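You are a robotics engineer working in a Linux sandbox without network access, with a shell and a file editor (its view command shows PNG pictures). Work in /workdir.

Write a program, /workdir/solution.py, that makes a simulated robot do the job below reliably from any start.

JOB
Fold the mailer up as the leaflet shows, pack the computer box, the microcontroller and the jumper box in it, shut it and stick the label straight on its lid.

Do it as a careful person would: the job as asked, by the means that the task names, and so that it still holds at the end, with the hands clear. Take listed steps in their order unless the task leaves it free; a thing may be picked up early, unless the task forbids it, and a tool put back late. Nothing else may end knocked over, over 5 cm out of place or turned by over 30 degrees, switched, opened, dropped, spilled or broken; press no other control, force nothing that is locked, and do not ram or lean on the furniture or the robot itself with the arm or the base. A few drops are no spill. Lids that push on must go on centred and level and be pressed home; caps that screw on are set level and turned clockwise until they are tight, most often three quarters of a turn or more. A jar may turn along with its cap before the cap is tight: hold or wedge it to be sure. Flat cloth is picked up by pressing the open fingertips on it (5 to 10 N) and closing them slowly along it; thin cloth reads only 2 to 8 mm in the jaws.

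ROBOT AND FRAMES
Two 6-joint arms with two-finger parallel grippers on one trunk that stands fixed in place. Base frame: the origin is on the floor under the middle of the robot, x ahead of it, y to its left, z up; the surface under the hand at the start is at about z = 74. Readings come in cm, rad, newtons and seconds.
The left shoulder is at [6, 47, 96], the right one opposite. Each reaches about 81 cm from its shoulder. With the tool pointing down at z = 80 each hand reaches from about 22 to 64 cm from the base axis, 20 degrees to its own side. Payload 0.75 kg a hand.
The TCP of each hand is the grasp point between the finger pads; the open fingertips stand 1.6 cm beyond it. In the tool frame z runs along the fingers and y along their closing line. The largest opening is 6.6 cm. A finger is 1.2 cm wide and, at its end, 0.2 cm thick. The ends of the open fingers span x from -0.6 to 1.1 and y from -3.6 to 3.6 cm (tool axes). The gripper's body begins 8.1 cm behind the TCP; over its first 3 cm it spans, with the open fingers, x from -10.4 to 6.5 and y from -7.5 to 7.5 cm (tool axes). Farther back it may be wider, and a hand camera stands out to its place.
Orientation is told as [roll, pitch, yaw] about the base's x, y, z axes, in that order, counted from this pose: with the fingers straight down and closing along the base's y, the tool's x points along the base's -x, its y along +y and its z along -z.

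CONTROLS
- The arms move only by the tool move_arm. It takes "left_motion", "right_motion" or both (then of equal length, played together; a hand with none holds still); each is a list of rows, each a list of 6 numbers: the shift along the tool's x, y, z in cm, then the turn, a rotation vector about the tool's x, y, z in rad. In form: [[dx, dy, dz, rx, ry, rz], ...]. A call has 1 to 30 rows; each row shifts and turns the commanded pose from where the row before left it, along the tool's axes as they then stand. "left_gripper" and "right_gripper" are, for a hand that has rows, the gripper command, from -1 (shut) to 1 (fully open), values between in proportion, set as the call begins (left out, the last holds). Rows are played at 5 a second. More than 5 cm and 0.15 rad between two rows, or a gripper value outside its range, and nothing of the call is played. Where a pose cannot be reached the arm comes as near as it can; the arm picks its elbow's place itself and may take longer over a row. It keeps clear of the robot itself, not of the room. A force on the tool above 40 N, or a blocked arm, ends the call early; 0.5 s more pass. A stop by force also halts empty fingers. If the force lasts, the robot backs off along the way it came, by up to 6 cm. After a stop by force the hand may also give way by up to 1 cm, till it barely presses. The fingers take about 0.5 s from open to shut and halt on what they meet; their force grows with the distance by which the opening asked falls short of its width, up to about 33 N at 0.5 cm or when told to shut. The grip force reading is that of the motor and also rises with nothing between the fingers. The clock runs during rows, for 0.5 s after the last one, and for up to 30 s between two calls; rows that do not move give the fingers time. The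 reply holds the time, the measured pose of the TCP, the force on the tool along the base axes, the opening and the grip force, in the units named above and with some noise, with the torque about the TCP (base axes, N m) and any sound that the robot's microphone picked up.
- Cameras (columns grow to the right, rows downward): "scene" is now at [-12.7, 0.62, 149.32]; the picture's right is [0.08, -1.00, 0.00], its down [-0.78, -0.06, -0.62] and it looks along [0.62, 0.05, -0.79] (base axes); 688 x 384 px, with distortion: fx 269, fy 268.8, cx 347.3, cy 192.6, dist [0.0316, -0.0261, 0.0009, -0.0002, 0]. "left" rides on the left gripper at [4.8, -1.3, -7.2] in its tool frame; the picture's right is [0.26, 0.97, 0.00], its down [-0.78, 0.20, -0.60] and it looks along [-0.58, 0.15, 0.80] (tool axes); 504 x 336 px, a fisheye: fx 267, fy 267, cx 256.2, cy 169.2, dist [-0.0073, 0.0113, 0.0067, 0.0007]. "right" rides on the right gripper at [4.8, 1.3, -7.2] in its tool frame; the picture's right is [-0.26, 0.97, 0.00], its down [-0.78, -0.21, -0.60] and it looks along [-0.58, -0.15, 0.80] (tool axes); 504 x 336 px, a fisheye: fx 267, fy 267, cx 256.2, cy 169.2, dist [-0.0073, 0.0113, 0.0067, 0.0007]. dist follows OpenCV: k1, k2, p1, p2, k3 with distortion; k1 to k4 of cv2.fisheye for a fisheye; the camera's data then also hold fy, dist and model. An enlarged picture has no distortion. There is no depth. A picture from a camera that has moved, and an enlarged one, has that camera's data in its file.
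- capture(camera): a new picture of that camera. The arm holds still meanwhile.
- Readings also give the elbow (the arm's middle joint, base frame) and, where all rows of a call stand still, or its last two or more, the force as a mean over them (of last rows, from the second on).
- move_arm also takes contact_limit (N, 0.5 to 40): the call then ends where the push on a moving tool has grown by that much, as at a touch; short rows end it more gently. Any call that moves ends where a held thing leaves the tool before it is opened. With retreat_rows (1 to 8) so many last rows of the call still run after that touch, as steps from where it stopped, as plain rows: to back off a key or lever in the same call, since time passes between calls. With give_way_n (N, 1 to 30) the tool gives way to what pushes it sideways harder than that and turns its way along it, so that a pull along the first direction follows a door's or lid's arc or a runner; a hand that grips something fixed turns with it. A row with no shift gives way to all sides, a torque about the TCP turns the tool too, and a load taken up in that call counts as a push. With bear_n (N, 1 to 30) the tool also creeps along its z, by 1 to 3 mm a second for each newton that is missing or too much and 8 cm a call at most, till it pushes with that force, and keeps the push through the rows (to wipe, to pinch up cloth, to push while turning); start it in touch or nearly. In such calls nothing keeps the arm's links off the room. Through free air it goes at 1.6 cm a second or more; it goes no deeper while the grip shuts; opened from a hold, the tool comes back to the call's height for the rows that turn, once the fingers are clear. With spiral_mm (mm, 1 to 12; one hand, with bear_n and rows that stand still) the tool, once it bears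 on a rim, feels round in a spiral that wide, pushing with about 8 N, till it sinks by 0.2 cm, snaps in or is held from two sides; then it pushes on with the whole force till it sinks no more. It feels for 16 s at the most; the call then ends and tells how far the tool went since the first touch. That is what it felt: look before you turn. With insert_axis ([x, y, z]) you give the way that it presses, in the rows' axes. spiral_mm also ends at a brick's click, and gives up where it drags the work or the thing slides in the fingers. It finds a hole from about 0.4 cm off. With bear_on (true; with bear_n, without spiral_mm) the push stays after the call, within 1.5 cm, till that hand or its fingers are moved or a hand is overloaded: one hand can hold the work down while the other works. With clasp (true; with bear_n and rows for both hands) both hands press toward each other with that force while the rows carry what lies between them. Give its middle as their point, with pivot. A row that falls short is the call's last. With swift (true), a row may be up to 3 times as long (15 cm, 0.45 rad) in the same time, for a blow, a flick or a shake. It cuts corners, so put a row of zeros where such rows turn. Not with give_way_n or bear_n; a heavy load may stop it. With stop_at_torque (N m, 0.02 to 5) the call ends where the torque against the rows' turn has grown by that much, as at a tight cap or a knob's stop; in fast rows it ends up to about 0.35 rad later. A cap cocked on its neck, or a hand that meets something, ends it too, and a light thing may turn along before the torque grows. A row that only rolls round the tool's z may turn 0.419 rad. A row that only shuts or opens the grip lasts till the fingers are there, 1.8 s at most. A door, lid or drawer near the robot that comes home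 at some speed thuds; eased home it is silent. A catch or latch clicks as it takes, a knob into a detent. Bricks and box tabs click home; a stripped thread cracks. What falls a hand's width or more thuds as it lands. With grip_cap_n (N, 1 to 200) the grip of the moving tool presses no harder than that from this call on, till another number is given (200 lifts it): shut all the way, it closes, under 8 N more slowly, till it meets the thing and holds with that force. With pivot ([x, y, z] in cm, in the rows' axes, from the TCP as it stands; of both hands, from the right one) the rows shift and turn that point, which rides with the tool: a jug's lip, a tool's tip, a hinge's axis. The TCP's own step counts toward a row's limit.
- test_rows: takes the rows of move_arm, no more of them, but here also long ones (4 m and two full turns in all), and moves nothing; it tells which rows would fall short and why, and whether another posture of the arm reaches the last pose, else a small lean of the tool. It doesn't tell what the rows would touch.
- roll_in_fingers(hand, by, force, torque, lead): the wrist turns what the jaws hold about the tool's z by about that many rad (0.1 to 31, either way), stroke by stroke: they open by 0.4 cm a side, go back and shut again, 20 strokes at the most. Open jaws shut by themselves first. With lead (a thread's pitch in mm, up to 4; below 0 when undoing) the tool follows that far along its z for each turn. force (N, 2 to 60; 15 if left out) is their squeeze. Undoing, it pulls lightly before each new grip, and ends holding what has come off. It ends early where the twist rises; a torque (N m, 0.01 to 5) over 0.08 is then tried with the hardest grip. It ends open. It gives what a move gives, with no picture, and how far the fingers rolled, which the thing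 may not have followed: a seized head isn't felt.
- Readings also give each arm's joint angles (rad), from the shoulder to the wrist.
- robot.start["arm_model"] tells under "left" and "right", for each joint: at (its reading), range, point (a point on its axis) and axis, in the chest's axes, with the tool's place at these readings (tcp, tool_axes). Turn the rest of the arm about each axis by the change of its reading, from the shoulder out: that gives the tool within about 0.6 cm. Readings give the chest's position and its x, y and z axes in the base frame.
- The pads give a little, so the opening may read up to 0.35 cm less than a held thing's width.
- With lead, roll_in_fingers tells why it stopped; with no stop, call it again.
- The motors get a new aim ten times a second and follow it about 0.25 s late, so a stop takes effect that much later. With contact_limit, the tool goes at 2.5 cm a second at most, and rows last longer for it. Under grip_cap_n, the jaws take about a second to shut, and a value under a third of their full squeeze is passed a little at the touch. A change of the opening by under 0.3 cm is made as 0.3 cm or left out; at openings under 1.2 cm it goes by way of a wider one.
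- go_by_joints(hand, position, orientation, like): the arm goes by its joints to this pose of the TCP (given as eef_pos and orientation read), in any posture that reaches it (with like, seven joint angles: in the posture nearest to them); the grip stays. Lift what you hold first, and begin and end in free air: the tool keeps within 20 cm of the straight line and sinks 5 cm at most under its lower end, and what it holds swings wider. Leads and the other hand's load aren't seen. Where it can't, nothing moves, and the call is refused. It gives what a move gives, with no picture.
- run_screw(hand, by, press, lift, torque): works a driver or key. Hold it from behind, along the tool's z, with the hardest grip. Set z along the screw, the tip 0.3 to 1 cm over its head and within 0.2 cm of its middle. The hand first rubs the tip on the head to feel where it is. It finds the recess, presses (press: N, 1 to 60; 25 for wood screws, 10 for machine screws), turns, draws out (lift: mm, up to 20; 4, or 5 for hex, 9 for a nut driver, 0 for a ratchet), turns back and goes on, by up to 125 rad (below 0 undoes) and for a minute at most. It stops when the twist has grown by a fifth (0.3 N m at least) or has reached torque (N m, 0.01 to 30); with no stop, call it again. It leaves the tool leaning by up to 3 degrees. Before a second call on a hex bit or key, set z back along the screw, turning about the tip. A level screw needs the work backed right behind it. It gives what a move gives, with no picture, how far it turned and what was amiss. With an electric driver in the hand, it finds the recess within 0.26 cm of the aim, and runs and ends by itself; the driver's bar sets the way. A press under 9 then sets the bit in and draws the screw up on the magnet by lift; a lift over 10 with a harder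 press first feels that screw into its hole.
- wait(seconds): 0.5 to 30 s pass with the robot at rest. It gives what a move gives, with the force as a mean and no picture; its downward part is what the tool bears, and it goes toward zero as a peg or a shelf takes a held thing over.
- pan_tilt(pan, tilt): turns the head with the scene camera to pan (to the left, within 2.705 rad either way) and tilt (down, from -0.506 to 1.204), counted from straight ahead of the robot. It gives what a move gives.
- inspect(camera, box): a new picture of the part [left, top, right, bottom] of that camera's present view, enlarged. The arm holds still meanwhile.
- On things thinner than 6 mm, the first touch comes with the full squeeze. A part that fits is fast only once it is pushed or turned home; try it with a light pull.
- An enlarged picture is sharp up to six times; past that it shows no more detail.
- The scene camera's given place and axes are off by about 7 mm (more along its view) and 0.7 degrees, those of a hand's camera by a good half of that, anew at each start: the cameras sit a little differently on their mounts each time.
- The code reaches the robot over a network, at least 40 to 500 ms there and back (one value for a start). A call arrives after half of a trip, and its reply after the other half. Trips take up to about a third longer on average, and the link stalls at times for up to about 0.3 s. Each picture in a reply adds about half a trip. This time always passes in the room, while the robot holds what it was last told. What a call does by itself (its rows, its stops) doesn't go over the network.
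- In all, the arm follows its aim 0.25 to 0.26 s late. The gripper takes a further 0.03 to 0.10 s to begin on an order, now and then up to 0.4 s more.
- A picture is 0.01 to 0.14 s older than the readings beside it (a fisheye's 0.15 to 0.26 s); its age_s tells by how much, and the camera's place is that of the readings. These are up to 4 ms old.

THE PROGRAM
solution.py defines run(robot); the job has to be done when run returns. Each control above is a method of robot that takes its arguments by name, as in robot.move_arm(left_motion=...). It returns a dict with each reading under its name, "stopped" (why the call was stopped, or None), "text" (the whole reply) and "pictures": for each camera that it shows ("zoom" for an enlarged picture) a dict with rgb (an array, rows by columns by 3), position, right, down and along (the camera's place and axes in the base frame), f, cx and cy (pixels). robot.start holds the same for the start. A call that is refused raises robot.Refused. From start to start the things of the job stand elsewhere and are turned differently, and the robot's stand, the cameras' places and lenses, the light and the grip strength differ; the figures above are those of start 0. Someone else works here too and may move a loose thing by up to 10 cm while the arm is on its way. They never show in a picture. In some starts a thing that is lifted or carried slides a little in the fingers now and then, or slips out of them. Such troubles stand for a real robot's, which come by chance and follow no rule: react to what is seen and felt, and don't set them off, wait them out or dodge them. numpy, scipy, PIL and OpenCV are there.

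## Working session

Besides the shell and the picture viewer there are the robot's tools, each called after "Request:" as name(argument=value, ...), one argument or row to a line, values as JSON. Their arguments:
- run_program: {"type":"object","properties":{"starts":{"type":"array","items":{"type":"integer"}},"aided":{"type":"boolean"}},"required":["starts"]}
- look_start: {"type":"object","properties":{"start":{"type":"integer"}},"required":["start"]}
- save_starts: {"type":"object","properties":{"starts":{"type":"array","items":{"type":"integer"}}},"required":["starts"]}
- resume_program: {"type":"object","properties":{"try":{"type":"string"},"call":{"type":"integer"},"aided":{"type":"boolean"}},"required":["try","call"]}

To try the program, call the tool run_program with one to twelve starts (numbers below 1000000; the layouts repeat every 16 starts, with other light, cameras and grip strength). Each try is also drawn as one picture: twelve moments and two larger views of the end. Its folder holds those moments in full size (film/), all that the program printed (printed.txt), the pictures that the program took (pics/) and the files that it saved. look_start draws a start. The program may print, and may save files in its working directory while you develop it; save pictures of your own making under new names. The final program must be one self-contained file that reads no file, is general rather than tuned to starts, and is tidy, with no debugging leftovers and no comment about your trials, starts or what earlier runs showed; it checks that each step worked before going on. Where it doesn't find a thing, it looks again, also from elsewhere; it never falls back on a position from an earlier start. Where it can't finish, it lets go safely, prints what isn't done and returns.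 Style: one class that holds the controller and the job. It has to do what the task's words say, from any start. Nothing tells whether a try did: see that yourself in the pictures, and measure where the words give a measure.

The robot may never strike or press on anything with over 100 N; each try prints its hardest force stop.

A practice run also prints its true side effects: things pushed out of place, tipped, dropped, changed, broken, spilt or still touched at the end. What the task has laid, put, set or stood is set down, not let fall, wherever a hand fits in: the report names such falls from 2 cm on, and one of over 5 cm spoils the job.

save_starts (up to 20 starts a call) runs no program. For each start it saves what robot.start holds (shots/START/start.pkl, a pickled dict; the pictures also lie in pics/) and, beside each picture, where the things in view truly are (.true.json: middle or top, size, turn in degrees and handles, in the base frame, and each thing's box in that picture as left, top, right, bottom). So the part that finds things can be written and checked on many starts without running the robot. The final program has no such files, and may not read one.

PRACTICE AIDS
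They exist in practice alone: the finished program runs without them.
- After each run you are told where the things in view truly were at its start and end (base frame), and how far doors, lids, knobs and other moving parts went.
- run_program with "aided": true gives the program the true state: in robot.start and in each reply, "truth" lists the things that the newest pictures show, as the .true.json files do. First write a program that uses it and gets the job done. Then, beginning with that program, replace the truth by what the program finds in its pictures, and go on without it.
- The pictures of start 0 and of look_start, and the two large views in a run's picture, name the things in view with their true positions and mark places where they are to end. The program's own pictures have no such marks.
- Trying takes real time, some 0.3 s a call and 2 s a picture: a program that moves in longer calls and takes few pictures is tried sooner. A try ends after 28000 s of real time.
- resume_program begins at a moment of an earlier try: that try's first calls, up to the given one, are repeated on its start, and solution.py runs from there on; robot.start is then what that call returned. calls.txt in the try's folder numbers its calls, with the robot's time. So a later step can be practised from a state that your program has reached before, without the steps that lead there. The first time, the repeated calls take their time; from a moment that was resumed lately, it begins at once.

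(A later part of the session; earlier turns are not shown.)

Request:
run_program(
  starts=[0,14,1,10,2,7,13,15,3,12,5,8],
  aided=true,
)

```text
start 0: the program ran to its end; ended at 902 s after 483 calls; force stops 1, the hardest at 40 N; side effects: none; picture: runs/078_start0/film.png
truly, at the start (base frame, cm): mailer middle [29.5, -3.5, 74.1], turned -97.0 degrees; computer box middle [44.5, 16.0, 74.8], turned -68.0 degrees; mailer inside top [29.9, -3.6, 74.3], turned -97.0 degrees; microcontroller middle [27.9, -30.6, 74.8], turned -17.0 degrees; jumper box middle [59.0, 16.8, 74.8], turned -118.0 degrees; label middle [41.1, -26.2, 81.6], turned -89.0 degrees; mailer left outer wall middle [31.1, 8.4, 74.1], turned to -0.0 degrees (shut 90.0, open 0.0); mailer left wall top middle [31.5, 11.9, 74.1], turned to 0.0 degrees (shut 90.0, open 0.0); mailer left inner wall middle [31.9, 15.3, 74.1], turned to 0.0 degrees (shut 90.0, open 0.0); mailer left back ear middle [39.5, 6.3, 74.1], turned to 0.0 degrees (shut 90.0, open 0.0); mailer left front ear middle [22.3, 8.5, 74.1], turned to -0.0 degrees (shut 90.0, open 0.0); mailer back wall middle [38.3, -4.6, 74.1], turned to -0.0 degrees (shut 90.0, open 0.0); mailer left lid wing middle [48.2, 4.2, 74.1], turned to 0.0 degrees (shut 90.0, open 0.0); mailer front wall middle [20.8, -2.4, 74.1], turned to 0.0 degrees (shut 90.0, open 0.0); mailer right outer wall middle [28.0, -15.4, 74.1], turned to -0.0 degrees (shut 90.0, open 0.0); mailer lid middle [46.9, -5.7, 74.1], turned to -0.0 degrees (shut 90.0, open 0.0)
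truly, at the end (base frame, cm): mailer middle [33.9, -1.5, 74.1], turned -97.0 degrees; computer box middle [46.2, 12.8, 74.8], turned -68.0 degrees; mailer inside top [34.3, -1.5, 74.3], turned -97.0 degrees; microcontroller middle [27.9, -30.6, 74.8], turned -17.0 degrees; jumper box middle [59.6, 20.8, 74.8], turned -97.0 degrees; label middle [41.1, -26.2, 81.6], turned -89.0 degrees; white frame sheet middle [33.5, 32.0, 75.4], turned -92.0 degrees; sheet rest middle [39.0, 32.0, 74.6], turned -90.0 degrees; mailer right lid wing middle [39.2, -12.2, 86.0], turned to -17.5 degrees (shut 90.0, open 0.0); mailer right wall top middle [32.3, -14.2, 79.4], turned to 34.2 degrees (shut 90.0, open 0.0); brown spacer sheet middle [44.5, 32.0, 75.4], turned -91.0 degrees; red thumb nut middle [37.5, -47.8, 79.3], turned -90.0 degrees; label feeder middle [47.2, -26.2, 77.7], turned -89.0 degrees; mailer right inner wall middle [32.7, -11.2, 80.5], turned to 80.1 degrees (shut 90.0, open 0.0); brass thumb nut middle [28.5, 44.2, 75.4], turned 90.0 degrees; mailer left lid wing middle [40.9, 7.7, 86.0], turned to 2.8 degrees (shut 90.0, open 0.0)
truly, parts that move: mailer left outer wall turns from 90 (shut) to 0 (open) degrees: -0 at the start, -0 to 90.5 on the way, 89.6 at the end; mailer left wall top turns from 90 (shut) to 0 (open) degrees: 0 at the start, -0.2 to 100.2 on the way, 91.7 at the end; mailer left inner wall turns from 90 (shut) to 0 (open) degrees: 0 at the start, -0.1 to 109 on the way, 87.6 at the end; mailer left back ear turns from 90 (shut) to 0 (open) degrees: 0 at the start, -27 to 144.6 on the way, 89.5 at the end; mailer left front ear turns from 90 (shut) to 0 (open) degrees: -0 at the start, -26.6 to 158.4 on the way, 89.5 at the end; mailer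 back wall turns from 90 (shut) to 0 (open) degrees: -0 at the start, -0.1 to 109.7 on the way, 89.1 at the end; mailer left lid wing turns from 90 (shut) to 0 (open) degrees: 0 at the start, 0 to 15.4 on the way, 2.8 at the end; mailer front wall turns from 90 (shut) to 0 (open) degrees: 0 at the start, 0 to 109.4 on the way, 89.6 at the end

start 14: the program ran to its end; ended at 1353 s after 640 calls; force stops 0; side effects: none; picture: runs/078_start14/film.png
truly, at the start (base frame, cm): mailer middle [29.9, 13.1, 74.1], turned -86.0 degrees; computer box middle [43.2, 32.3, 74.8], turned -84.0 degrees; mailer inside top [30.3, 13.1, 74.3], turned -86.0 degrees; microcontroller middle [25.3, -14.7, 74.8], turned 156.0 degrees; jumper box middle [59.2, 36.2, 74.8], turned 134.0 degrees; label middle [41.2, -11.2, 81.6], turned -90.0 degrees; mailer right inner wall middle [31.1, -5.8, 74.1], turned to 0.0 degrees (shut 90.0, open 0.0); mailer right wall top middle [30.9, -2.4, 74.1], turned to 0.0 degrees (shut 90.0, open 0.0); mailer right outer wall middle [30.7, 1.1, 74.1], turned to -0.0 degrees (shut 90.0, open 0.0); mailer right front ear middle [22.0, 1.5, 74.1], turned to -0.0 degrees (shut 90.0, open 0.0); mailer right back ear middle [39.3, 2.7, 74.1], turned to 0.0 degrees (shut 90.0, open 0.0); label feeder middle [47.3, -11.2, 77.7], turned -90.0 degrees; brown spacer sheet middle [44.5, 47.0, 75.4], turned -91.0 degrees; mailer left lid wing middle [46.6, 24.3, 74.1], turned to 0.0 degrees (shut 90.0, open 0.0); sheet rest middle [39.0, 47.0, 74.6], turned -90.0 degrees; mailer left back ear middle [37.7, 24.6, 74.1], turned to 0.0 degrees (shut 90.0, open 0.0)
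truly, at the end (base frame, cm): mailer middle [33.6, 11.9, 74.1], turned -94.0 degrees; jumper box middle [34.0, 13.5, 76.8], turned -5.0 degrees; label middle [33.6, 9.9, 80.5], turned -95.0 degrees; red thumb nut middle [37.5, -32.8, 79.3], turned -90.0 degrees; mailer left wall top middle [34.2, 20.4, 80.4], turned to 92.0 degrees (shut 90.0, open 0.0); white frame sheet middle [33.5, 47.0, 75.4], turned -92.0 degrees; battery case lid middle [37.5, -39.0, 79.7], turned -90.0 degrees; mailer left outer wall middle [34.2, 20.7, 77.3], turned to 89.6 degrees (shut 90.0, open 0.0); mailer left front ear middle [31.0, 20.6, 77.2], turned to 89.5 degrees (shut 90.0, open 0.0); scorched cell middle [47.0, -25.1, 75.9], turned -90.0 degrees; mailer left inner wall middle [34.2, 20.0, 77.3], turned to 87.4 degrees (shut 90.0, open 0.0); mailer left lid wing middle [34.3, 19.4, 77.9], turned to 94.8 degrees (shut 90.0, open 0.0); sheet rest middle [39.0, 47.0, 74.6], turned -90.0 degrees; cell middle [47.0, -30.1, 75.9], turned -90.0 degrees; battery case middle [37.5, -39.0, 77.2], turned -90.0 degrees; brown spacer sheet middle [44.5, 47.0, 75.4], turned -91.0 degrees
truly, parts that move: mailer right inner wall turns from 90 (shut) to 0 (open) degrees: 0 at the start, -0.7 to 110.4 on the way, 86.2 at the end; mailer right wall top turns from 90 (shut) to 0 (open) degrees: 0 at the start, -0.9 to 98.8 on the way, 93.2 at the end; mailer right outer wall turns from 90 (shut) to 0 (open) degrees: -0 at the start, -1.8 to 90.6 on the way, 89.6 at the end; mailer right front ear turns from 90 (shut) to 0 (open) degrees: -0 at the start, -20.6 to 161.3 on the way, 89.5 at the end; mailer right back ear turns from 90 (shut) to 0 (open) degrees: 0 at the start, -17.8 to 149.8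 on the way, 89.5 at the end; mailer left lid wing turns from 90 (shut) to 0 (open) degrees: 0 at the start, 0 to 159.4 on the way, 94.8 at the end; mailer left back ear turns from 90 (shut) to 0 (open) degrees: 0 at the start, -30.3 to 142.9 on the way, 89.5 at the end; mailer left wall top turns from 90 (shut) to 0 (open) degrees: 0 at the start, -0.2 to 99.7 on the way, 92 at the end

start 1: the program ran to its end; ended at 875 s after 501 calls; force stops 0; side effects: none; picture: runs/078_start1/film.png
truly, at the start (base frame, cm): mailer middle [34.2, -3.4, 74.1], turned -108.0 degrees; computer box middle [50.5, 10.4, 74.8], turned -82.0 degrees; mailer inside top [34.6, -3.5, 74.3], turned -108.0 degrees; microcontroller middle [40.4, -33.8, 74.8], turned -27.0 degrees; jumper box middle [60.7, 13.7, 74.8], turned 8.0 degrees; label middle [48.8, -32.9, 81.6], turned -89.0 degrees; mailer right back ear middle [39.2, -16.5, 74.1], turned to -0.0 degrees (shut 90.0, open 0.0); mailer left outer wall middle [37.9, 8.0, 74.1], turned to 0.0 degrees (shut 90.0, open 0.0); mailer right wall top middle [29.6, -18.2, 74.2], turned to 0.0 degrees (shut 90.0, open 0.0); mailer right inner wall middle [28.5, -21.4, 74.2], turned to 0.0 degrees (shut 90.0, open 0.0); mailer left front ear middle [29.3, 9.7, 74.1], turned to -0.0 degrees (shut 90.0, open 0.0); mailer left wall top middle [38.9, 11.4, 74.1], turned to 0.0 degrees (shut 90.0, open 0.0); mailer right outer wall middle [30.6, -14.8, 74.2], turned to 0.0 degrees (shut 90.0, open 0.0); mailer left inner wall middle [40.0, 14.6, 74.1], turned to 0.0 degrees (shut 90.0, open 0.0); mailer right lid wing middle [47.9, -18.2, 74.1], turned to 0.0 degrees (shut 90.0, open 0.0); mailer left back ear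 middle [45.8, 4.5, 74.2], turned to 0.0 degrees (shut 90.0, open 0.0)
truly, at the end (base frame, cm): mailer middle [34.9, -0.9, 74.1], turned -95.0 degrees; computer box middle [51.7, 12.7, 74.8], turned -82.0 degrees; mailer inside top [35.3, -0.9, 74.3], turned -95.0 degrees; microcontroller middle [40.6, -36.1, 74.8], turned -27.0 degrees; jumper box middle [60.7, 13.7, 74.8], turned 8.0 degrees; label middle [48.8, -32.9, 81.6], turned -89.0 degrees; white frame sheet middle [38.5, 27.1, 75.4], turned -92.0 degrees; brass thumb nut middle [33.5, 39.2, 75.4], turned 90.0 degrees; mailer right wall top middle [33.9, -13.6, 79.4], turned to 41.6 degrees (shut 90.0, open 0.0); mailer right lid wing middle [40.1, -11.4, 86.0], turned to -0.8 degrees (shut 90.0, open 0.0); brass thumb nut middle [33.5, 43.4, 75.4], turned 90.0 degrees; sheet rest middle [44.0, 27.1, 74.6], turned -90.0 degrees; mailer right inner wall middle [34.1, -10.6, 80.7], turned to 69.3 degrees (shut 90.0, open 0.0); peg strip middle [33.5, 45.5, 74.7], turned -90.0 degrees; mailer left lid wing middle [41.5, 8.6, 86.0], turned to 7.4 degrees (shut 90.0, open 0.0); brass thumb nut middle [33.5, 47.6, 75.4], turned 90.0 degrees
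truly, parts that move: mailer right back ear turns from 90 (shut) to 0 (open) degrees: -0 at the start, -19.2 to 147.1 on the way, 87.5 at the end; mailer left outer wall turns from 90 (shut) to 0 (open) degrees: 0 at the start, 0 to 90.5 on the way, 89.6 at the end; mailer right wall top turns from 90 (shut) to 0 (open) degrees: 0 at the start, -0.3 to 73.5 on the way, 41.6 at the end; mailer right inner wall turns from 90 (shut) to 0 (open) degrees: 0 at the start, -0.2 to 115.9 on the way, 69.3 at the end; mailer left front ear turns from 90 (shut) to 0 (open) degrees: -0 at the start, -26.1 to 162.2 on the way, 89.5 at the end; mailer left wall top turns from 90 (shut) to 0 (open) degrees: 0 at the start, 0 to 100.1 on the way, 92.2 at the end; mailer right outer wall turns from 90 (shut) to 0 (open) degrees: 0 at the start, -0.3 to 90.4 on the way, 51.5 at the end; mailer left inner wall turns from 90 (shut) to 0 (open) degrees: 0 at the start, 0 to 109.9 on the way, 87.2 at the end

start 10: the program ran to its end; ended at 852 s after 494 calls; force stops 0; side effects: none; picture: runs/078_start10/film.png
truly, at the start (base frame, cm): mailer middle [27.0, 6.2, 74.1], turned -110.0 degrees; computer box middle [59.7, 32.0, 74.8], turned -79.0 degrees; mailer inside top [27.4, 6.1, 74.3], turned -110.0 degrees; microcontroller middle [28.3, -19.5, 74.8], turned -22.0 degrees; jumper box middle [58.5, 8.5, 74.8], turned 130.0 degrees; label middle [43.7, -17.4, 81.6], turned -85.0 degrees; mailer right back ear middle [31.3, -7.1, 74.1], turned to 0.0 degrees (shut 90.0, open 0.0); mailer left inner wall middle [33.5, 24.0, 74.1], turned to 0.0 degrees (shut 90.0, open 0.0); mailer left wall top middle [32.3, 20.8, 74.1], turned to 0.0 degrees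 (shut 90.0, open 0.0); mailer right lid wing middle [39.9, -9.2, 74.1], turned to 0.0 degrees (shut 90.0, open 0.0); mailer left outer wall middle [31.1, 17.5, 74.1], turned to -0.0 degrees (shut 90.0, open 0.0); mailer left back ear middle [38.9, 13.6, 74.1], turned to 0.0 degrees (shut 90.0, open 0.0); label feeder middle [49.8, -16.9, 77.7], turned -85.0 degrees; mailer right outer wall middle [22.8, -5.0, 74.1], turned to -0.0 degrees (shut 90.0, open 0.0); mailer right wall top middle [21.6, -8.3, 74.1], turned to 0.0 degrees (shut 90.0, open 0.0); mailer back wall middle [35.3, 3.2, 74.1], turned to -0.0 degrees (shut 90.0, open 0.0)
truly, at the end (base frame, cm): mailer middle [34.7, 9.4, 74.1], turned -95.0 degrees; computer box middle [59.7, 32.0, 74.8], turned -79.0 degrees; mailer inside top [35.1, 9.3, 74.3], turned -95.0 degrees; microcontroller middle [28.3, -19.5, 74.8], turned -22.0 degrees; jumper box middle [59.9, 19.0, 74.8], turned 131.0 degrees; label middle [43.7, -17.4, 81.6], turned -85.0 degrees; white frame sheet middle [33.5, 42.0, 75.4], turned -92.0 degrees; red thumb nut middle [37.5, -37.8, 79.3], turned -90.0 degrees; mailer left lid wing middle [41.5, 18.8, 86.0], turned to 2.1 degrees (shut 90.0, open 0.0); mailer left wall top middle [35.5, 17.9, 80.4], turned to 92.3 degrees (shut 90.0, open 0.0); sheet rest middle [39.0, 42.0, 74.6], turned -90.0 degrees; mailer left front ear middle [32.3, 18.1, 77.2], turned to 89.5 degrees (shut 90.0, open 0.0); mailer left outer wall middle [35.5, 18.2, 77.3], turned to 89.6 degrees (shut 90.0, open 0.0); brown spacer sheet middle [44.5, 42.0, 75.4], turned -91.0 degrees; mailer left inner wall middle [35.4, 17.5, 77.3], turned to 87.1 degrees (shut 90.0, open 0.0); scorched cell middle [47.0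, -30.1, 75.9], turned -90.0 degrees
truly, parts that move: mailer right back ear turns from 90 (shut) to 0 (open) degrees: 0 at the start, -19.4 to 144.5 on the way, 89.5 at the end; mailer left inner wall turns from 90 (shut) to 0 (open) degrees: 0 at the start, -0.1 to 109.8 on the way, 87.1 at the end; mailer left wall top turns from 90 (shut) to 0 (open) degrees: 0 at the start, -0.2 to 94.7 on the way, 92.3 at the end; mailer right lid wing turns from 90 (shut) to 0 (open) degrees: 0 at the start, -1.4 to 0.1 on the way, -0.5 at the end; mailer left outer wall turns from 90 (shut) to 0 (open) degrees: -0 at the start, -0.1 to 90.4 on the way, 89.6 at the end; mailer left back ear turns from 90 (shut) to 0 (open) degrees: 0 at the start, -27.5 to 145.2 on the way, 89.5 at the end; mailer right outer wall turns from 90 (shut) to 0 (open) degrees: -0 at the start, -0.1 to 90.4 on the way, 89.7 at the end; mailer right wall top turns from 90 (shut) to 0 (open) degrees: 0 at the start, -0.3 to 100 on the way, 77.7 at the end

start 2: the program ran to its end; ended at 996 s after 537 calls; force stops 0; side effects: parcel right roll is still touched; picture: runs/078_start2/film.png
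truly, at the start (base frame, cm): mailer middle [32.1, 2.5, 74.1], turned -82.0 degrees; computer box middle [44.6, 26.9, 74.8], turned -83.0 degrees; mailer inside top [32.5, 2.5, 74.3], turned -82.0 degrees; microcontroller middle [23.3, -20.9, 74.8], turned 33.0 degrees; jumper box middle [55.4, 31.6, 74.8], turned -22.0 degrees; label middle [42.2, -17.6, 81.6], turned -82.0 degrees; mailer right outer wall middle [33.7, -9.4, 74.1], turned to -0.0 degrees (shut 90.0, open 0.0); mailer right wall top middle [34.2, -12.9, 74.1], turned to 0.0 degrees (shut 90.0, open 0.0); mailer right inner wall middle [34.7, -16.3, 74.1], turned to 0.0 degrees (shut 90.0, open 0.0); mailer left lid wing middle [48.0, 14.8, 74.1], turned to 0.0 degrees (shut 90.0, open 0.0); mailer left back ear middle [39.2, 14.5, 74.1], turned to 0.0 degrees (shut 90.0, open 0.0); mailer right front ear middle [25.0, -9.6, 74.1], turned to -0.0 degrees (shut 90.0, open 0.0); mailer right back ear middle [42.2, -7.2, 74.1], turned to 0.0 degrees (shut 90.0, open 0.0); label feeder middle [48.2, -16.7, 77.7], turned -82.0 degrees; mailer left inner wall middle [29.5, 21.2, 74.1], turned to 0.0 degrees (shut 90.0, open 0.0); brown spacer sheet middle [44.5, 42.0, 75.4], turned -91.0 degrees
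truly, at the end (base frame, cm): jumper box middle [33.9, -28.1, 79.2], turned 179.0 degrees; label middle [42.2, -17.6, 81.6], turned -82.0 degrees; mailer right wall top middle [32.6, -36.4, 91.1], turned to 84.9 degrees (shut 90.0, open 0.0); mailer right lid wing middle [32.7, -37.2, 88.5], turned to 98.8 degrees (shut 90.0, open 0.0); mailer right inner wall middle [32.6, -38.1, 88.5], turned to 94.4 degrees (shut 90.0, open 0.0); mailer right outer wall middle [32.6, -38.7, 88.9], turned to 90.1 degrees (shut 90.0, open 0.0); mailer right front ear middle [29.4, -38.5, 88.6], turned to 89.7 degrees (shut 90.0, open 0.0); mailer lid middle [32.9, -30.1, 85.5], turned to 91.4 degrees (shut 90.0, open 0.0); mailer tuck flap middle [27.4, -31.9, 83.1], turned to 88.1 degrees (shut 90.0, open 0.0); mailer front wall middle [27.1, -31.9, 83.2], turned to 89.4 degrees (shut 90.0, open 0.0); mailer back wall middle [38.3, -32.2, 83.2], turned to 90.9 degrees (shut 90.0, open 0.0); mailer left wall top middle [33.0, -23.5, 80.1], turned to 91.4 degrees (shut 90.0, open 0.0); battery case lid middle [37.5, -44.0, 79.7], turned -90.0 degrees; mailer left inner wall middle [32.9, -25.8, 78.0], turned to 88.5 degrees (shut 90.0, open 0.0); mailer left outer wall middle [32.9, -25.3, 77.5], turned to 89.6 degrees (shut 90.0, open 0.0); battery case middle [37.5, -44.0, 77.2], turned -90.0 degrees
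truly, parts that move: mailer right outer wall turns from 90 (shut) to 0 (open) degrees: -0 at the start, -0.1 to 90.4 on the way, 90.1 at the end; mailer right wall top turns from 90 (shut) to 0 (open) degrees: 0 at the start, -0.3 to 99.3 on the way, 84.9 at the end; mailer right inner wall turns from 90 (shut) to 0 (open) degrees: 0 at the start, -0.1 to 107.9 on the way, 94.4 at the end; mailer left lid wing turns from 90 (shut) to 0 (open) degrees: 0 at the start, 0 to 157 on the way, 88.5 at the end; mailer left back ear turns from 90 (shut) to 0 (open) degrees: 0 at the start, -27.1 to 142.3 on the way, 89.5 at the end; mailer right front ear turns from 90 (shut) to 0 (open) degrees: -0 at the start, -22.5 to 161.7 on the way, 89.7 at the end; mailer right back ear turns from 90 (shut) to 0 (open) degrees: 0 at the start, -19 to 150 on the way, 89.5 at the end; mailer left inner wall turns from 90 (shut) to 0 (open) degrees: 0 at the start, 0 to 109.6 on the way, 88.5 at the end

start 7: the program ran to its end; ended at 750 s after 375 calls; force stops 0; side effects: none; picture: runs/078_start7/film.png
truly, at the start (base frame, cm): mailer middle [30.6, 3.9, 74.1], turned -78.0 degrees; computer box middle [43.0, 26.5, 74.8], turned -76.0 degrees; mailer inside top [31.0, 4.0, 74.3], turned -78.0 degrees; microcontroller middle [32.8, -21.9, 74.8], turned 1.0 degrees; jumper box middle [54.9, 25.5, 74.8], turned -138.0 degrees; label middle [39.8, -16.7, 81.6], turned -95.0 degrees; label feeder middle [45.9, -17.2, 77.7], turned -95.0 degrees; mailer right wall top middle [33.9, -11.3, 74.1], turned to 0.0 degrees (shut 90.0, open 0.0); mailer right inner wall middle [34.6, -14.6, 74.1], turned to 0.0 degrees (shut 90.0, open 0.0); mailer right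 outer wall middle [33.2, -7.8, 74.1], turned to -0.0 degrees (shut 90.0, open 0.0); mailer left outer wall middle [28.1, 15.6, 74.1], turned to -0.0 degrees (shut 90.0, open 0.0); mailer left back ear middle [36.8, 16.5, 74.1], turned to 0.0 degrees (shut 90.0, open 0.0); mailer left wall top middle [27.4, 19.0, 74.1], turned to 0.0 degrees (shut 90.0, open 0.0); mailer right front ear middle [24.5, -8.7, 74.1], turned to -0.0 degrees (shut 90.0, open 0.0); mailer left inner wall middle [26.7, 22.4, 74.1], turned to 0.0 degrees (shut 90.0, open 0.0); mailer right back ear middle [41.4, -5.1, 74.1], turned to 0.0 degrees (shut 90.0, open 0.0)
truly, at the end (base frame, cm): mailer middle [34.5, 9.5, 74.1], turned -95.0 degrees; computer box middle [51.2, 28.8, 74.8], turned -75.0 degrees; mailer inside top [34.9, 9.5, 74.3], turned -95.0 degrees; microcontroller middle [32.8, -21.9, 74.8], turned 1.0 degrees; jumper box middle [59.1, 30.5, 74.8], turned 84.0 degrees; label middle [39.8, -16.7, 81.5], turned -95.0 degrees; mailer left wall top middle [35.5, 22.3, 79.4], turned to 40.3 degrees (shut 90.0, open 0.0); red thumb nut middle [37.5, -37.8, 79.3], turned -90.0 degrees; white frame sheet middle [33.5, 42.0, 75.4], turned -92.0 degrees; mailer left lid wing middle [41.7, 19.0, 86.0], turned to 12.7 degrees (shut 90.0, open 0.0); mailer left inner wall middle [35.3, 19.2, 80.4], turned to 75.6 degrees (shut 90.0, open 0.0); sheet rest middle [39.0, 42.0, 74.6], turned -90.0 degrees; mailer left outer wall middle [35.3, 20.3, 76.6], turned to 51.3 degrees (shut 90.0, open 0.0); label feeder middle [45.9, -17.2, 77.7], turned -95.0 degrees; mailer left front ear middle [31.9, 18.3, 77.3], turned to 89.3 degrees (shut 90.0, open 0.0); brown spacer sheet middle [44.5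, 42.0, 75.4], turned -91.0 degrees
truly, parts that move: mailer right wall top turns from 90 (shut) to 0 (open) degrees: 0 at the start, -0.2 to 0.1 on the way, -0 at the end; mailer right inner wall turns from 90 (shut) to 0 (open) degrees: 0 at the start, 0 to 0.3 on the way, 0.1 at the end; mailer right outer wall turns from 90 (shut) to 0 (open) degrees: -0 at the start, -0.2 to 1.7 on the way, 0.3 at the end; mailer left outer wall turns from 90 (shut) to 0 (open) degrees: -0 at the start, -0.1 to 90.5 on the way, 51.3 at the end; mailer left back ear turns from 90 (shut) to 0 (open) degrees: 0 at the start, -27.9 to 142.1 on the way, 84.4 at the end; mailer left wall top turns from 90 (shut) to 0 (open) degrees: 0 at the start, -0.2 to 75.9 on the way, 40.3 at the end; mailer right front ear turns from 90 (shut) to 0 (open) degrees: -0 at the start, -21.5 to 1.4 on the way, -9 at the end; mailer left inner wall turns from 90 (shut) to 0 (open) degrees: 0 at the start, 0 to 135.5 on the way, 75.6 at the end

start 13: the program ran to its end; ended at 1003 s after 481 calls; force stops 0; side effects: none; picture: runs/078_start13/film.png
truly, at the start (base frame, cm): mailer middle [34.6, 10.3, 74.1], turned -112.0 degrees; computer box middle [51.8, 25.7, 74.8], turned -92.0 degrees; mailer inside top [34.9, 10.1, 74.3], turned -112.0 degrees; microcontroller middle [38.6, -13.5, 74.8], turned 17.0 degrees; jumper box middle [60.6, 31.6, 74.8], turned -67.0 degrees; label middle [48.6, -16.9, 81.6], turned -90.0 degrees; mailer left outer wall middle [39.1, 21.4, 74.1], turned to -0.0 degrees (shut 90.0, open 0.0); mailer left wall top middle [40.4, 24.6, 74.1], turned to 0.0 degrees (shut 90.0, open 0.0); mailer left front ear middle [30.7, 23.7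, 74.1], turned to -0.0 degrees (shut 90.0, open 0.0); mailer left inner wall middle [41.7, 27.8, 74.1], turned to 0.0 degrees (shut 90.0, open 0.0); mailer left back ear middle [46.7, 17.2, 74.1], turned to 0.0 degrees (shut 90.0, open 0.0); mailer front wall middle [26.4, 13.6, 74.1], turned to 0.0 degrees (shut 90.0, open 0.0); mailer back wall middle [42.7, 6.9, 74.1], turned to -0.0 degrees (shut 90.0, open 0.0); mailer right inner wall middle [27.4, -7.3, 74.1], turned to 0.0 degrees (shut 90.0, open 0.0); mailer right wall top middle [28.7, -4.1, 74.1], turned to 0.0 degrees (shut 90.0, open 0.0); mailer right back ear middle [38.4, -3.2, 74.1], turned to 0.0 degrees (shut 90.0, open 0.0)
truly, at the end (base frame, cm): mailer middle [34.4, 9.4, 74.1], turned -95.0 degrees; computer box middle [51.8, 25.7, 74.8], turned -92.0 degrees; mailer inside top [34.8, 9.3, 74.3], turned -95.0 degrees; microcontroller middle [42.1, -15.4, 74.8], turned 82.0 degrees; jumper box middle [60.6, 31.6, 74.8], turned -67.0 degrees; label middle [48.6, -16.9, 81.6], turned -90.0 degrees; mailer left lid wing middle [40.7, 18.8, 86.0], turned to 9.4 degrees (shut 90.0, open 0.0); white frame sheet middle [38.5, 42.0, 75.4], turned -92.0 degrees; red thumb nut middle [42.5, -37.8, 79.3], turned -90.0 degrees; mailer left wall top middle [35.2, 17.9, 80.4], turned to 91.5 degrees (shut 90.0, open 0.0); mailer left front ear middle [32.0, 18.1, 77.2], turned to 89.5 degrees (shut 90.0, open 0.0); mailer left outer wall middle [35.2, 18.2, 77.3], turned to 89.6 degrees (shut 90.0, open 0.0); sheet rest middle [44.0, 42.0, 74.6], turned -90.0 degrees; mailer left inner wall middle [35.2, 17.5, 77.3], turned to 87.8 degrees (shut 90.0, open 0.0); mailer left back ear middle [38.3, 17.6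, 77.2], turned to 89.5 degrees (shut 90.0, open 0.0); battery case lid middle [42.5, -44.0, 79.7], turned -90.0 degrees
truly, parts that move: mailer left outer wall turns from 90 (shut) to 0 (open) degrees: -0 at the start, -0 to 90.4 on the way, 89.6 at the end; mailer left wall top turns from 90 (shut) to 0 (open) degrees: 0 at the start, -0.1 to 100.1 on the way, 91.5 at the end; mailer left front ear turns from 90 (shut) to 0 (open) degrees: -0 at the start, -26.4 to 156 on the way, 89.5 at the end; mailer left inner wall turns from 90 (shut) to 0 (open) degrees: 0 at the start, 0 to 110.9 on the way, 87.8 at the end; mailer left back ear turns from 90 (shut) to 0 (open) degrees: 0 at the start, -28.7 to 142.4 on the way, 89.5 at the end; mailer front wall turns from 90 (shut) to 0 (open) degrees: 0 at the start, 0 to 110 on the way, 89.3 at the end; mailer back wall turns from 90 (shut) to 0 (open) degrees: -0 at the start, -0 to 107.8 on the way, 89.6 at the end; mailer right inner wall turns from 90 (shut) to 0 (open) degrees: 0 at the start, -0.3 to 109 on the way, 90.6 at the end

start 15: the program ran to its end; ended at 740 s after 375 calls; force stops 0; side effects: none; picture: runs/078_start15/film.png
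truly, at the start (base frame, cm): mailer middle [33.6, -1.4, 74.1], turned -79.0 degrees; computer box middle [47.6, 20.9, 74.8], turned -79.0 degrees; mailer inside top [34.0, -1.3, 74.3], turned -79.0 degrees; microcontroller middle [40.0, -26.4, 74.8], turned 164.0 degrees; jumper box middle [59.1, 23.4, 74.8], turned -145.0 degrees; label middle [46.2, -22.4, 81.6], turned -81.0 degrees; mailer right outer wall middle [35.9, -13.2, 74.1], turned to -0.0 degrees (shut 90.0, open 0.0); mailer left wall top middle [30.7, 13.8, 74.1], turned to 0.0 degrees (shut 90.0, open 0.0); mailer left inner wall middle [30.1, 17.2, 74.1], turned to 0.0 degrees (shut 90.0, open 0.0); mailer right wall top middle [36.5, -16.6, 74.1], turned to 0.0 degrees (shut 90.0, open 0.0); mailer right front ear middle [27.2, -13.8, 74.1], turned to -0.0 degrees (shut 90.0, open 0.0); mailer left outer wall middle [31.4, 10.4, 74.1], turned to -0.0 degrees (shut 90.0, open 0.0); mailer right inner wall middle [37.2, -20.0, 74.1], turned to 0.0 degrees (shut 90.0, open 0.0); mailer left back ear middle [40.1, 11.1, 74.1], turned to 0.0 degrees (shut 90.0, open 0.0); mailer right back ear middle [44.2, -10.5, 74.1], turned to 0.0 degrees (shut 90.0, open 0.0); mailer left front ear middle [23.0, 7.8, 74.1], turned to -0.0 degrees (shut 90.0, open 0.0)
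truly, at the end (base frame, cm): mailer middle [34.3, 4.1, 74.1], turned -95.0 degrees; computer box middle [52.2, 21.5, 74.8], turned -79.0 degrees; mailer inside top [34.7, 4.1, 74.3], turned -95.0 degrees; microcontroller middle [40.0, -26.4, 74.8], turned 164.0 degrees; jumper box middle [61.4, 24.8, 74.8], turned -145.0 degrees; label middle [46.2, -22.4, 81.6], turned -81.0 degrees; white frame sheet middle [38.5, 37.0, 75.4], turned -92.0 degrees; mailer left wall top middle [35.3, 16.9, 79.5], turned to 34.3 degrees (shut 90.0, open 0.0); mailer left lid wing middle [41.5, 13.6, 86.0], turned to 7.6 degrees (shut 90.0, open 0.0); mailer left inner wall middle [35.0, 13.9, 80.6], turned to 79.2 degrees (shut 90.0, open 0.0); sheet rest middle [44.0, 37.0, 74.6], turned -90.0 degrees; red thumb nut middle [42.5, -42.8, 79.3], turned -90.0 degrees; mailer right inner wall middle [32.8, -14.7, 74.2], turned to 0.0 degrees (shut 90.0, open 0.0); mailer left outer wall middle [35.1, 14.9, 76.6], turned to 51.7 degrees (shut 90.0, open 0.0); mailer right lid wing middle [40.2, -6.4, 85.9], turned to -0.8 degrees (shut 90.0, open 0.0); brass thumb nut middle [33.5, 49.2, 75.4], turned 90.0 degrees
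truly, parts that move: mailer right outer wall turns from 90 (shut) to 0 (open) degrees: -0 at the start, -0.2 to 1.2 on the way, 0.2 at the end; mailer left wall top turns from 90 (shut) to 0 (open) degrees: 0 at the start, -0.1 to 60.8 on the way, 34.3 at the end; mailer left inner wall turns from 90 (shut) to 0 (open) degrees: 0 at the start, 0 to 137.9 on the way, 79.2 at the end; mailer right wall top turns from 90 (shut) to 0 (open) degrees: 0 at the start, -0.3 to 0.2 on the way, -0.1 at the end; mailer right front ear turns from 90 (shut) to 0 (open) degrees: -0 at the start, -21.3 to 1.3 on the way, -8.9 at the end; mailer left outer wall turns from 90 (shut) to 0 (open) degrees: -0 at the start, -0.1 to 90.5 on the way, 51.7 at the end; mailer right inner wall turns from 90 (shut) to 0 (open) degrees: 0 at the start, 0 to 0.4 on the way, 0 at the end; mailer left back ear turns from 90 (shut) to 0 (open) degrees: 0 at the start, -25.8 to 143.4 on the way, 85.1 at the end

start 3: the program ran to its end; ended at 986 s after 537 calls; force stops 0; side effects: parcel right roll is still touched; picture: runs/078_start3/film.png
truly, at the start (base frame, cm): mailer middle [34.5, -0.3, 74.1], turned -94.0 degrees; computer box middle [49.2, 21.6, 74.8], turned -86.0 degrees; mailer inside top [34.9, -0.3, 74.3], turned -94.0 degrees; microcontroller middle [29.3, -25.9, 74.8], turned 1.0 degrees; jumper box middle [62.8, 24.2, 74.8], turned -38.0 degrees; label middle [47.9, -23.3, 81.6], turned -80.0 degrees; mailer left wall top middle [35.7, 15.2, 74.1], turned to 0.0 degrees (shut 90.0, open 0.0); mailer left outer wall middle [35.4, 11.7, 74.1], turned to -0.0 degrees (shut 90.0, open 0.0); mailer left inner wall middle [35.9, 18.6, 74.1],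 turned to 0.0 degrees (shut 90.0, open 0.0); mailer left back ear middle [44.0, 10.0, 74.1], turned to 0.0 degrees (shut 90.0, open 0.0); mailer left front ear middle [26.7, 11.4, 74.1], turned to -0.0 degrees (shut 90.0, open 0.0); mailer right inner wall middle [33.1, -19.1, 74.1], turned to 0.0 degrees (shut 90.0, open 0.0); mailer right wall top middle [33.4, -15.7, 74.1], turned to 0.0 degrees (shut 90.0, open 0.0); mailer right outer wall middle [33.6, -12.2, 74.1], turned to -0.0 degrees (shut 90.0, open 0.0); mailer left lid wing middle [52.7, 8.4, 74.1], turned to 0.0 degrees (shut 90.0, open 0.0); mailer back wall middle [43.3, -0.9, 74.1], turned to -0.0 degrees (shut 90.0, open 0.0)
truly, at the end (base frame, cm): mailer middle [33.3, -42.3, 80.8], turned -89.0 degrees; mailer inside top [33.7, -42.2, 80.9], turned -89.0 degrees; jumper box middle [34.8, -36.3, 79.2], turned 1.0 degrees; label middle [47.9, -23.3, 81.6], turned -80.0 degrees; mailer right wall top middle [33.4, -44.7, 91.2], turned to 84.7 degrees (shut 90.0, open 0.0); mailer right lid wing middle [33.5, -45.5, 88.5], turned to 96.8 degrees (shut 90.0, open 0.0); mailer right inner wall middle [33.4, -46.4, 88.6], turned to 94.6 degrees (shut 90.0, open 0.0); mailer right outer wall middle [33.4, -47.0, 89.0], turned to 89.6 degrees (shut 90.0, open 0.0); mailer right front ear middle [30.2, -46.9, 88.7], turned to 89.5 degrees (shut 90.0, open 0.0); mailer lid middle [33.3, -38.4, 85.5], turned to 91.5 degrees (shut 90.0, open 0.0); mailer tuck flap middle [27.9, -40.4, 83.2], turned to 88.1 degrees (shut 90.0, open 0.0); mailer front wall middle [27.6, -40.4, 83.2], turned to 89.4 degrees (shut 90.0, open 0.0); mailer back wall middle [38.9, -40.1, 83.2], turned to 90.9 degrees (shut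 90.0, open 0.0); red thumb nut middle [42.5, -42.8, 79.3], turned -90.0 degrees; mailer left lid wing middle [33.2, -33.9, 78.7], turned to 89.0 degrees (shut 90.0, open 0.0); mailer left wall top middle [33.1, -31.7, 80.1], turned to 92.1 degrees (shut 90.0, open 0.0)
truly, parts that move: mailer left wall top turns from 90 (shut) to 0 (open) degrees: 0 at the start, -0.3 to 99.3 on the way, 92.1 at the end; mailer left outer wall turns from 90 (shut) to 0 (open) degrees: -0 at the start, -0 to 90.4 on the way, 89.6 at the end; mailer left inner wall turns from 90 (shut) to 0 (open) degrees: 0 at the start, 0 to 110.4 on the way, 87.3 at the end; mailer left back ear turns from 90 (shut) to 0 (open) degrees: 0 at the start, -26.7 to 144.5 on the way, 89.5 at the end; mailer left front ear turns from 90 (shut) to 0 (open) degrees: -0 at the start, -26.2 to 157.4 on the way, 89.5 at the end; mailer right inner wall turns from 90 (shut) to 0 (open) degrees: 0 at the start, 0 to 109.3 on the way, 94.6 at the end; mailer right wall top turns from 90 (shut) to 0 (open) degrees: 0 at the start, -0.4 to 99.1 on the way, 84.7 at the end; mailer right outer wall turns from 90 (shut) to 0 (open) degrees: -0 at the start, -0 to 90.5 on the way, 89.6 at the end

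start 12: the program ran to its end; ended at 804 s after 491 calls; force stops 0; side effects: none; picture: runs/078_start12/film.png
truly, at the start (base frame, cm): mailer middle [30.0, -12.3, 74.1], turned -88.0 degrees; computer box middle [44.0, 10.6, 74.8], turned -100.0 degrees; mailer inside top [30.4, -12.3, 74.3], turned -88.0 degrees; microcontroller middle [32.5, -36.2, 74.8], turned -4.0 degrees; jumper box middle [57.4, 8.3, 74.8], turned -175.0 degrees; label middle [43.5, -33.3, 81.6], turned -87.0 degrees; label feeder middle [49.6, -32.9, 77.7], turned -87.0 degrees; scorched cell middle [47.0, -45.1, 75.9], turned -90.0 degrees; red thumb nut middle [37.5, -52.8, 79.3], turned -90.0 degrees; cell middle [47.0, -50.1, 75.9], turned -90.0 degrees; mailer left wall top middle [29.3, 3.2, 74.1], turned to 0.0 degrees (shut 90.0, open 0.0); mailer left outer wall middle [29.5, -0.3, 74.1], turned to -0.0 degrees (shut 90.0, open 0.0); mailer left inner wall middle [29.2, 6.6, 74.1], turned to 0.0 degrees (shut 90.0, open 0.0); mailer right inner wall middle [30.8, -31.2, 74.1], turned to 0.0 degrees (shut 90.0, open 0.0); mailer right back ear middle [39.1, -22.9, 74.1], turned to 0.0 degrees (shut 90.0, open 0.0); mailer right lid wing middle [47.9, -21.6, 74.1], turned to 0.0 degrees (shut 90.0, open 0.0)
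truly, at the end (base frame, cm): mailer middle [33.6, -0.5, 74.1], turned -96.0 degrees; computer box middle [54.1, 11.2, 74.8], turned 174.0 degrees; mailer inside top [34.0, -0.6, 74.3], turned -96.0 degrees; microcontroller middle [32.5, -36.2, 74.8], turned -4.0 degrees; jumper box middle [60.0, 17.5, 74.8], turned 174.0 degrees; label middle [43.5, -33.3, 81.6], turned -87.0 degrees; white frame sheet middle [33.5, 27.0, 75.4], turned -92.0 degrees; brass thumb nut middle [28.5, 39.2, 75.4], turned 90.0 degrees; sheet rest middle [39.0, 27.0, 74.6], turned -90.0 degrees; mailer right lid wing middle [39.0, -11.1, 86.0], turned to -16.6 degrees (shut 90.0, open 0.0); mailer right wall top middle [32.3, -13.2, 79.5], turned to 36.6 degrees (shut 90.0, open 0.0); brown spacer sheet middle [44.5, 27.0, 75.4], turned -91.0 degrees; brass thumb nut middle [28.5, 43.4, 75.4], turned 90.0 degrees; mailer right inner wall middle [32.6, -10.3, 80.8], turned to 72.2 degrees (shut 90.0, open 0.0); label feeder middle [49.6, -32.9, 77.7], turned -87.0 degrees; mailer left lid wing middle [40.2, 8.8, 86.0], turned to 3.8 degrees (shut 90.0, open 0.0)
truly, parts that move: mailer left wall top turns from 90 (shut) to 0 (open) degrees: 0 at the start, -0.1 to 98.6 on the way, 82.6 at the end; mailer left outer wall turns from 90 (shut) to 0 (open) degrees: -0 at the start, -0 to 90.5 on the way, 89.6 at the end; mailer left inner wall turns from 90 (shut) to 0 (open) degrees: 0 at the start, 0 to 110.5 on the way, 96.7 at the end; mailer right inner wall turns from 90 (shut) to 0 (open) degrees: 0 at the start, 0 to 121.2 on the way, 72.2 at the end; mailer right back ear turns from 90 (shut) to 0 (open) degrees: 0 at the start, -22.2 to 146.3 on the way, 87 at the end; mailer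 right lid wing turns from 90 (shut) to 0 (open) degrees: 0 at the start, -17.2 to 0.1 on the way, -16.6 at the end; mailer right wall top turns from 90 (shut) to 0 (open) degrees: 0 at the start, -0.4 to 66.2 on the way, 36.6 at the end; mailer right outer wall turns from 90 (shut) to 0 (open) degrees: -0 at the start, -0.1 to 90.4 on the way, 51.8 at the end

start 5: the program ran to its end; ended at 714 s after 381 calls; force stops 0; side effects: none; picture: runs/078_start5/film.png
truly, at the start (base frame, cm): mailer middle [27.0, 8.5, 74.1], turned -99.0 degrees; computer box middle [45.9, 25.5, 74.8], turned -110.0 degrees; mailer inside top [27.4, 8.5, 74.3], turned -99.0 degrees; microcontroller middle [31.9, -17.9, 74.8], turned 122.0 degrees; jumper box middle [56.3, 22.4, 74.8], turned 139.0 degrees; label middle [41.7, -18.4, 81.6], turned -89.0 degrees; mailer right back ear middle [33.9, -3.7, 74.1], turned to 0.0 degrees (shut 90.0, open 0.0); mailer right lid wing middle [42.8, -4.0, 74.1], turned to 0.0 degrees (shut 90.0, open 0.0); mailer right wall top middle [24.7, -6.8, 74.1], turned to 0.0 degrees (shut 90.0, open 0.0); mailer right outer wall middle [25.2, -3.3, 74.1], turned to -0.0 degrees (shut 90.0, open 0.0); mailer right inner wall middle [24.2, -10.2, 74.1], turned to 0.0 degrees (shut 90.0, open 0.0); label feeder middle [47.8, -18.3, 77.7], turned -89.0 degrees; mailer back wall middle [35.8, 7.2, 74.1], turned to -0.0 degrees (shut 90.0, open 0.0); mailer left outer wall middle [28.9, 20.4, 74.1], turned to -0.0 degrees (shut 90.0, open 0.0); mailer left back ear middle [37.3, 18.1, 74.1], turned to 0.0 degrees (shut 90.0, open 0.0); mailer lid middle [44.3, 5.9, 74.1], turned to -0.0 degrees (shut 90.0, open 0.0)
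truly, at the end (base frame, cm): mailer middle [34.2, 9.7, 74.1], turned -92.0 degrees; computer box middle [50.3, 28.6, 74.8], turned 174.0 degrees; mailer inside top [34.6, 9.7, 74.3], turned -92.0 degrees; microcontroller middle [32.1, -20.2, 74.8], turned 174.0 degrees; jumper box middle [59.1, 22.4, 74.8], turned 84.0 degrees; label middle [41.7, -18.4, 81.6], turned -89.0 degrees; white frame sheet middle [33.5, 42.0, 75.4], turned -92.0 degrees; mailer left lid wing middle [39.9, 19.4, 86.0], turned to 13.1 degrees (shut 90.0, open 0.0); red thumb nut middle [37.5, -37.8, 79.3], turned -90.0 degrees; sheet rest middle [39.0, 42.0, 74.6], turned -90.0 degrees; mailer left wall top middle [34.5, 18.2, 80.4], turned to 92.3 degrees (shut 90.0, open 0.0); mailer left outer wall middle [34.5, 18.5, 77.3], turned to 89.6 degrees (shut 90.0, open 0.0); mailer left front ear middle [31.3, 18.3, 77.2], turned to 89.5 degrees (shut 90.0, open 0.0); brown spacer sheet middle [44.5, 42.0, 75.4], turned -91.0 degrees; mailer left inner wall middle [34.5, 17.8, 77.3], turned to 87.1 degrees (shut 90.0, open 0.0); scorched cell middle [47.0, -30.1, 75.9], turned -90.0 degrees
truly, parts that move: mailer right back ear turns from 90 (shut) to 0 (open) degrees: 0 at the start, -20.1 to 149.5 on the way, 88.9 at the end; mailer right lid wing turns from 90 (shut) to 0 (open) degrees: 0 at the start, -15.9 to 0.1 on the way, -13 at the end; mailer right wall top turns from 90 (shut) to 0 (open) degrees: 0 at the start, -0.3 to 0.3 on the way, -0 at the end; mailer right outer wall turns from 90 (shut) to 0 (open) degrees: -0 at the start, -0.5 to 1.2 on the way, 0.1 at the end; mailer right inner wall turns from 90 (shut) to 0 (open) degrees: 0 at the start, 0 to 0.3 on the way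, 0.2 at the end; mailer back wall turns from 90 (shut) to 0 (open) degrees: -0 at the start, -0 to 108.7 on the way, 88.7 at the end; mailer left outer wall turns from 90 (shut) to 0 (open) degrees: -0 at the start, -0 to 91.9 on the way, 89.6 at the end; mailer left back ear turns from 90 (shut) to 0 (open) degrees: 0 at the start, -27.3 to 144.9 on the way, 89.5 at the end

start 8: the program ran to its end; ended at 751 s after 396 calls; force stops 0; side effects: none; picture: runs/078_start8/film.png
truly, at the start (base frame, cm): mailer middle [32.7, -8.4, 74.1], turned -82.0 degrees; computer box middle [47.9, 13.7, 74.8], turned -77.0 degrees; mailer inside top [33.1, -8.3, 74.3], turned -82.0 degrees; microcontroller middle [25.2, -29.3, 74.8], turned 91.0 degrees; jumper box middle [61.5, 22.4, 74.8], turned -94.0 degrees; label middle [41.1, -27.3, 81.6], turned -85.0 degrees; mailer left wall top middle [30.5, 6.9, 74.1], turned to 0.0 degrees (shut 90.0, open 0.0); mailer left outer wall middle [31.0, 3.5, 74.1], turned to -0.0 degrees (shut 90.0, open 0.0); mailer left back ear middle [39.7, 3.7, 74.1], turned to 0.0 degrees (shut 90.0, open 0.0); mailer left inner wall middle [30.1, 10.3, 74.1], turned to 0.0 degrees (shut 90.0, open 0.0); label feeder middle [47.1, -26.8, 77.7], turned -85.0 degrees; mailer left front ear middle [22.6, 1.3, 74.1], turned to -0.0 degrees (shut 90.0, open 0.0); mailer left lid wing middle [48.6, 4.0, 74.1], turned to 0.0 degrees (shut 90.0, open 0.0); mailer back wall middle [41.4, -7.2, 74.1], turned to -0.0 degrees (shut 90.0, open 0.0); scorched cell middle [47.0, -40.1, 75.9], turned -90.0 degrees; red thumb nut middle [37.5, -47.8, 79.3], turned -90.0 degrees
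truly, at the end (base frame, cm): mailer middle [33.5, -1.1, 74.1], turned -95.0 degrees; computer box middle [52.0, 16.9, 74.8], turned -76.0 degrees; mailer inside top [33.9, -1.1, 74.3], turned -95.0 degrees; microcontroller middle [25.8, -31.4, 74.8], turned -90.0 degrees; jumper box middle [61.5, 22.4, 74.8], turned -94.0 degrees; label middle [41.1, -27.3, 81.6], turned -85.0 degrees; white frame sheet middle [33.5, 32.0, 75.4], turned -92.0 degrees; sheet rest middle [39.0, 32.0, 74.6], turned -90.0 degrees; brown spacer sheet middle [44.5, 32.0, 75.4], turned -91.0 degrees; mailer right inner wall middle [32.0, -19.9, 74.2], turned to 0.1 degrees (shut 90.0, open 0.0); mailer right lid wing middle [39.4, -11.6, 85.9], turned to -4.4 degrees (shut 90.0, open 0.0); label feeder middle [47.1, -26.8, 77.7], turned -85.0 degrees; red thumb nut middle [37.5, -47.8, 79.3], turned -90.0 degrees; mailer left wall top middle [34.6, 11.6, 79.5], turned to 34.6 degrees (shut 90.0, open 0.0); brass thumb nut middle [28.5, 44.2, 75.4], turned 90.0 degrees; mailer right wall top middle [32.3, -16.5, 74.2], turned to -0.1 degrees (shut 90.0, open 0.0)
truly, parts that move: mailer left wall top turns from 90 (shut) to 0 (open) degrees: 0 at the start, -0.2 to 60.8 on the way, 34.6 at the end; mailer left outer wall turns from 90 (shut) to 0 (open) degrees: -0 at the start, -0.1 to 90.5 on the way, 51.9 at the end; mailer left back ear turns from 90 (shut) to 0 (open) degrees: 0 at the start, -25.2 to 145.4 on the way, 86.4 at the end; mailer left inner wall turns from 90 (shut) to 0 (open) degrees: 0 at the start, 0 to 135.2 on the way, 79.4 at the end; mailer left front ear turns from 90 (shut) to 0 (open) degrees: -0 at the start, -26.2 to 160.3 on the way, 89.2 at the end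; mailer left lid wing turns from 90 (shut) to 0 (open) degrees: 0 at the start, 0 to 15.2 on the way, 2.5 at the end; mailer back wall turns from 90 (shut) to 0 (open) degrees: -0 at the start, -0.1 to 108.9 on the way, 85.2 at the end; mailer right inner wall turns from 90 (shut) to 0 (open) degrees: 0 at the start, 0 to 0.5 on the way, 0.1 at the end
```

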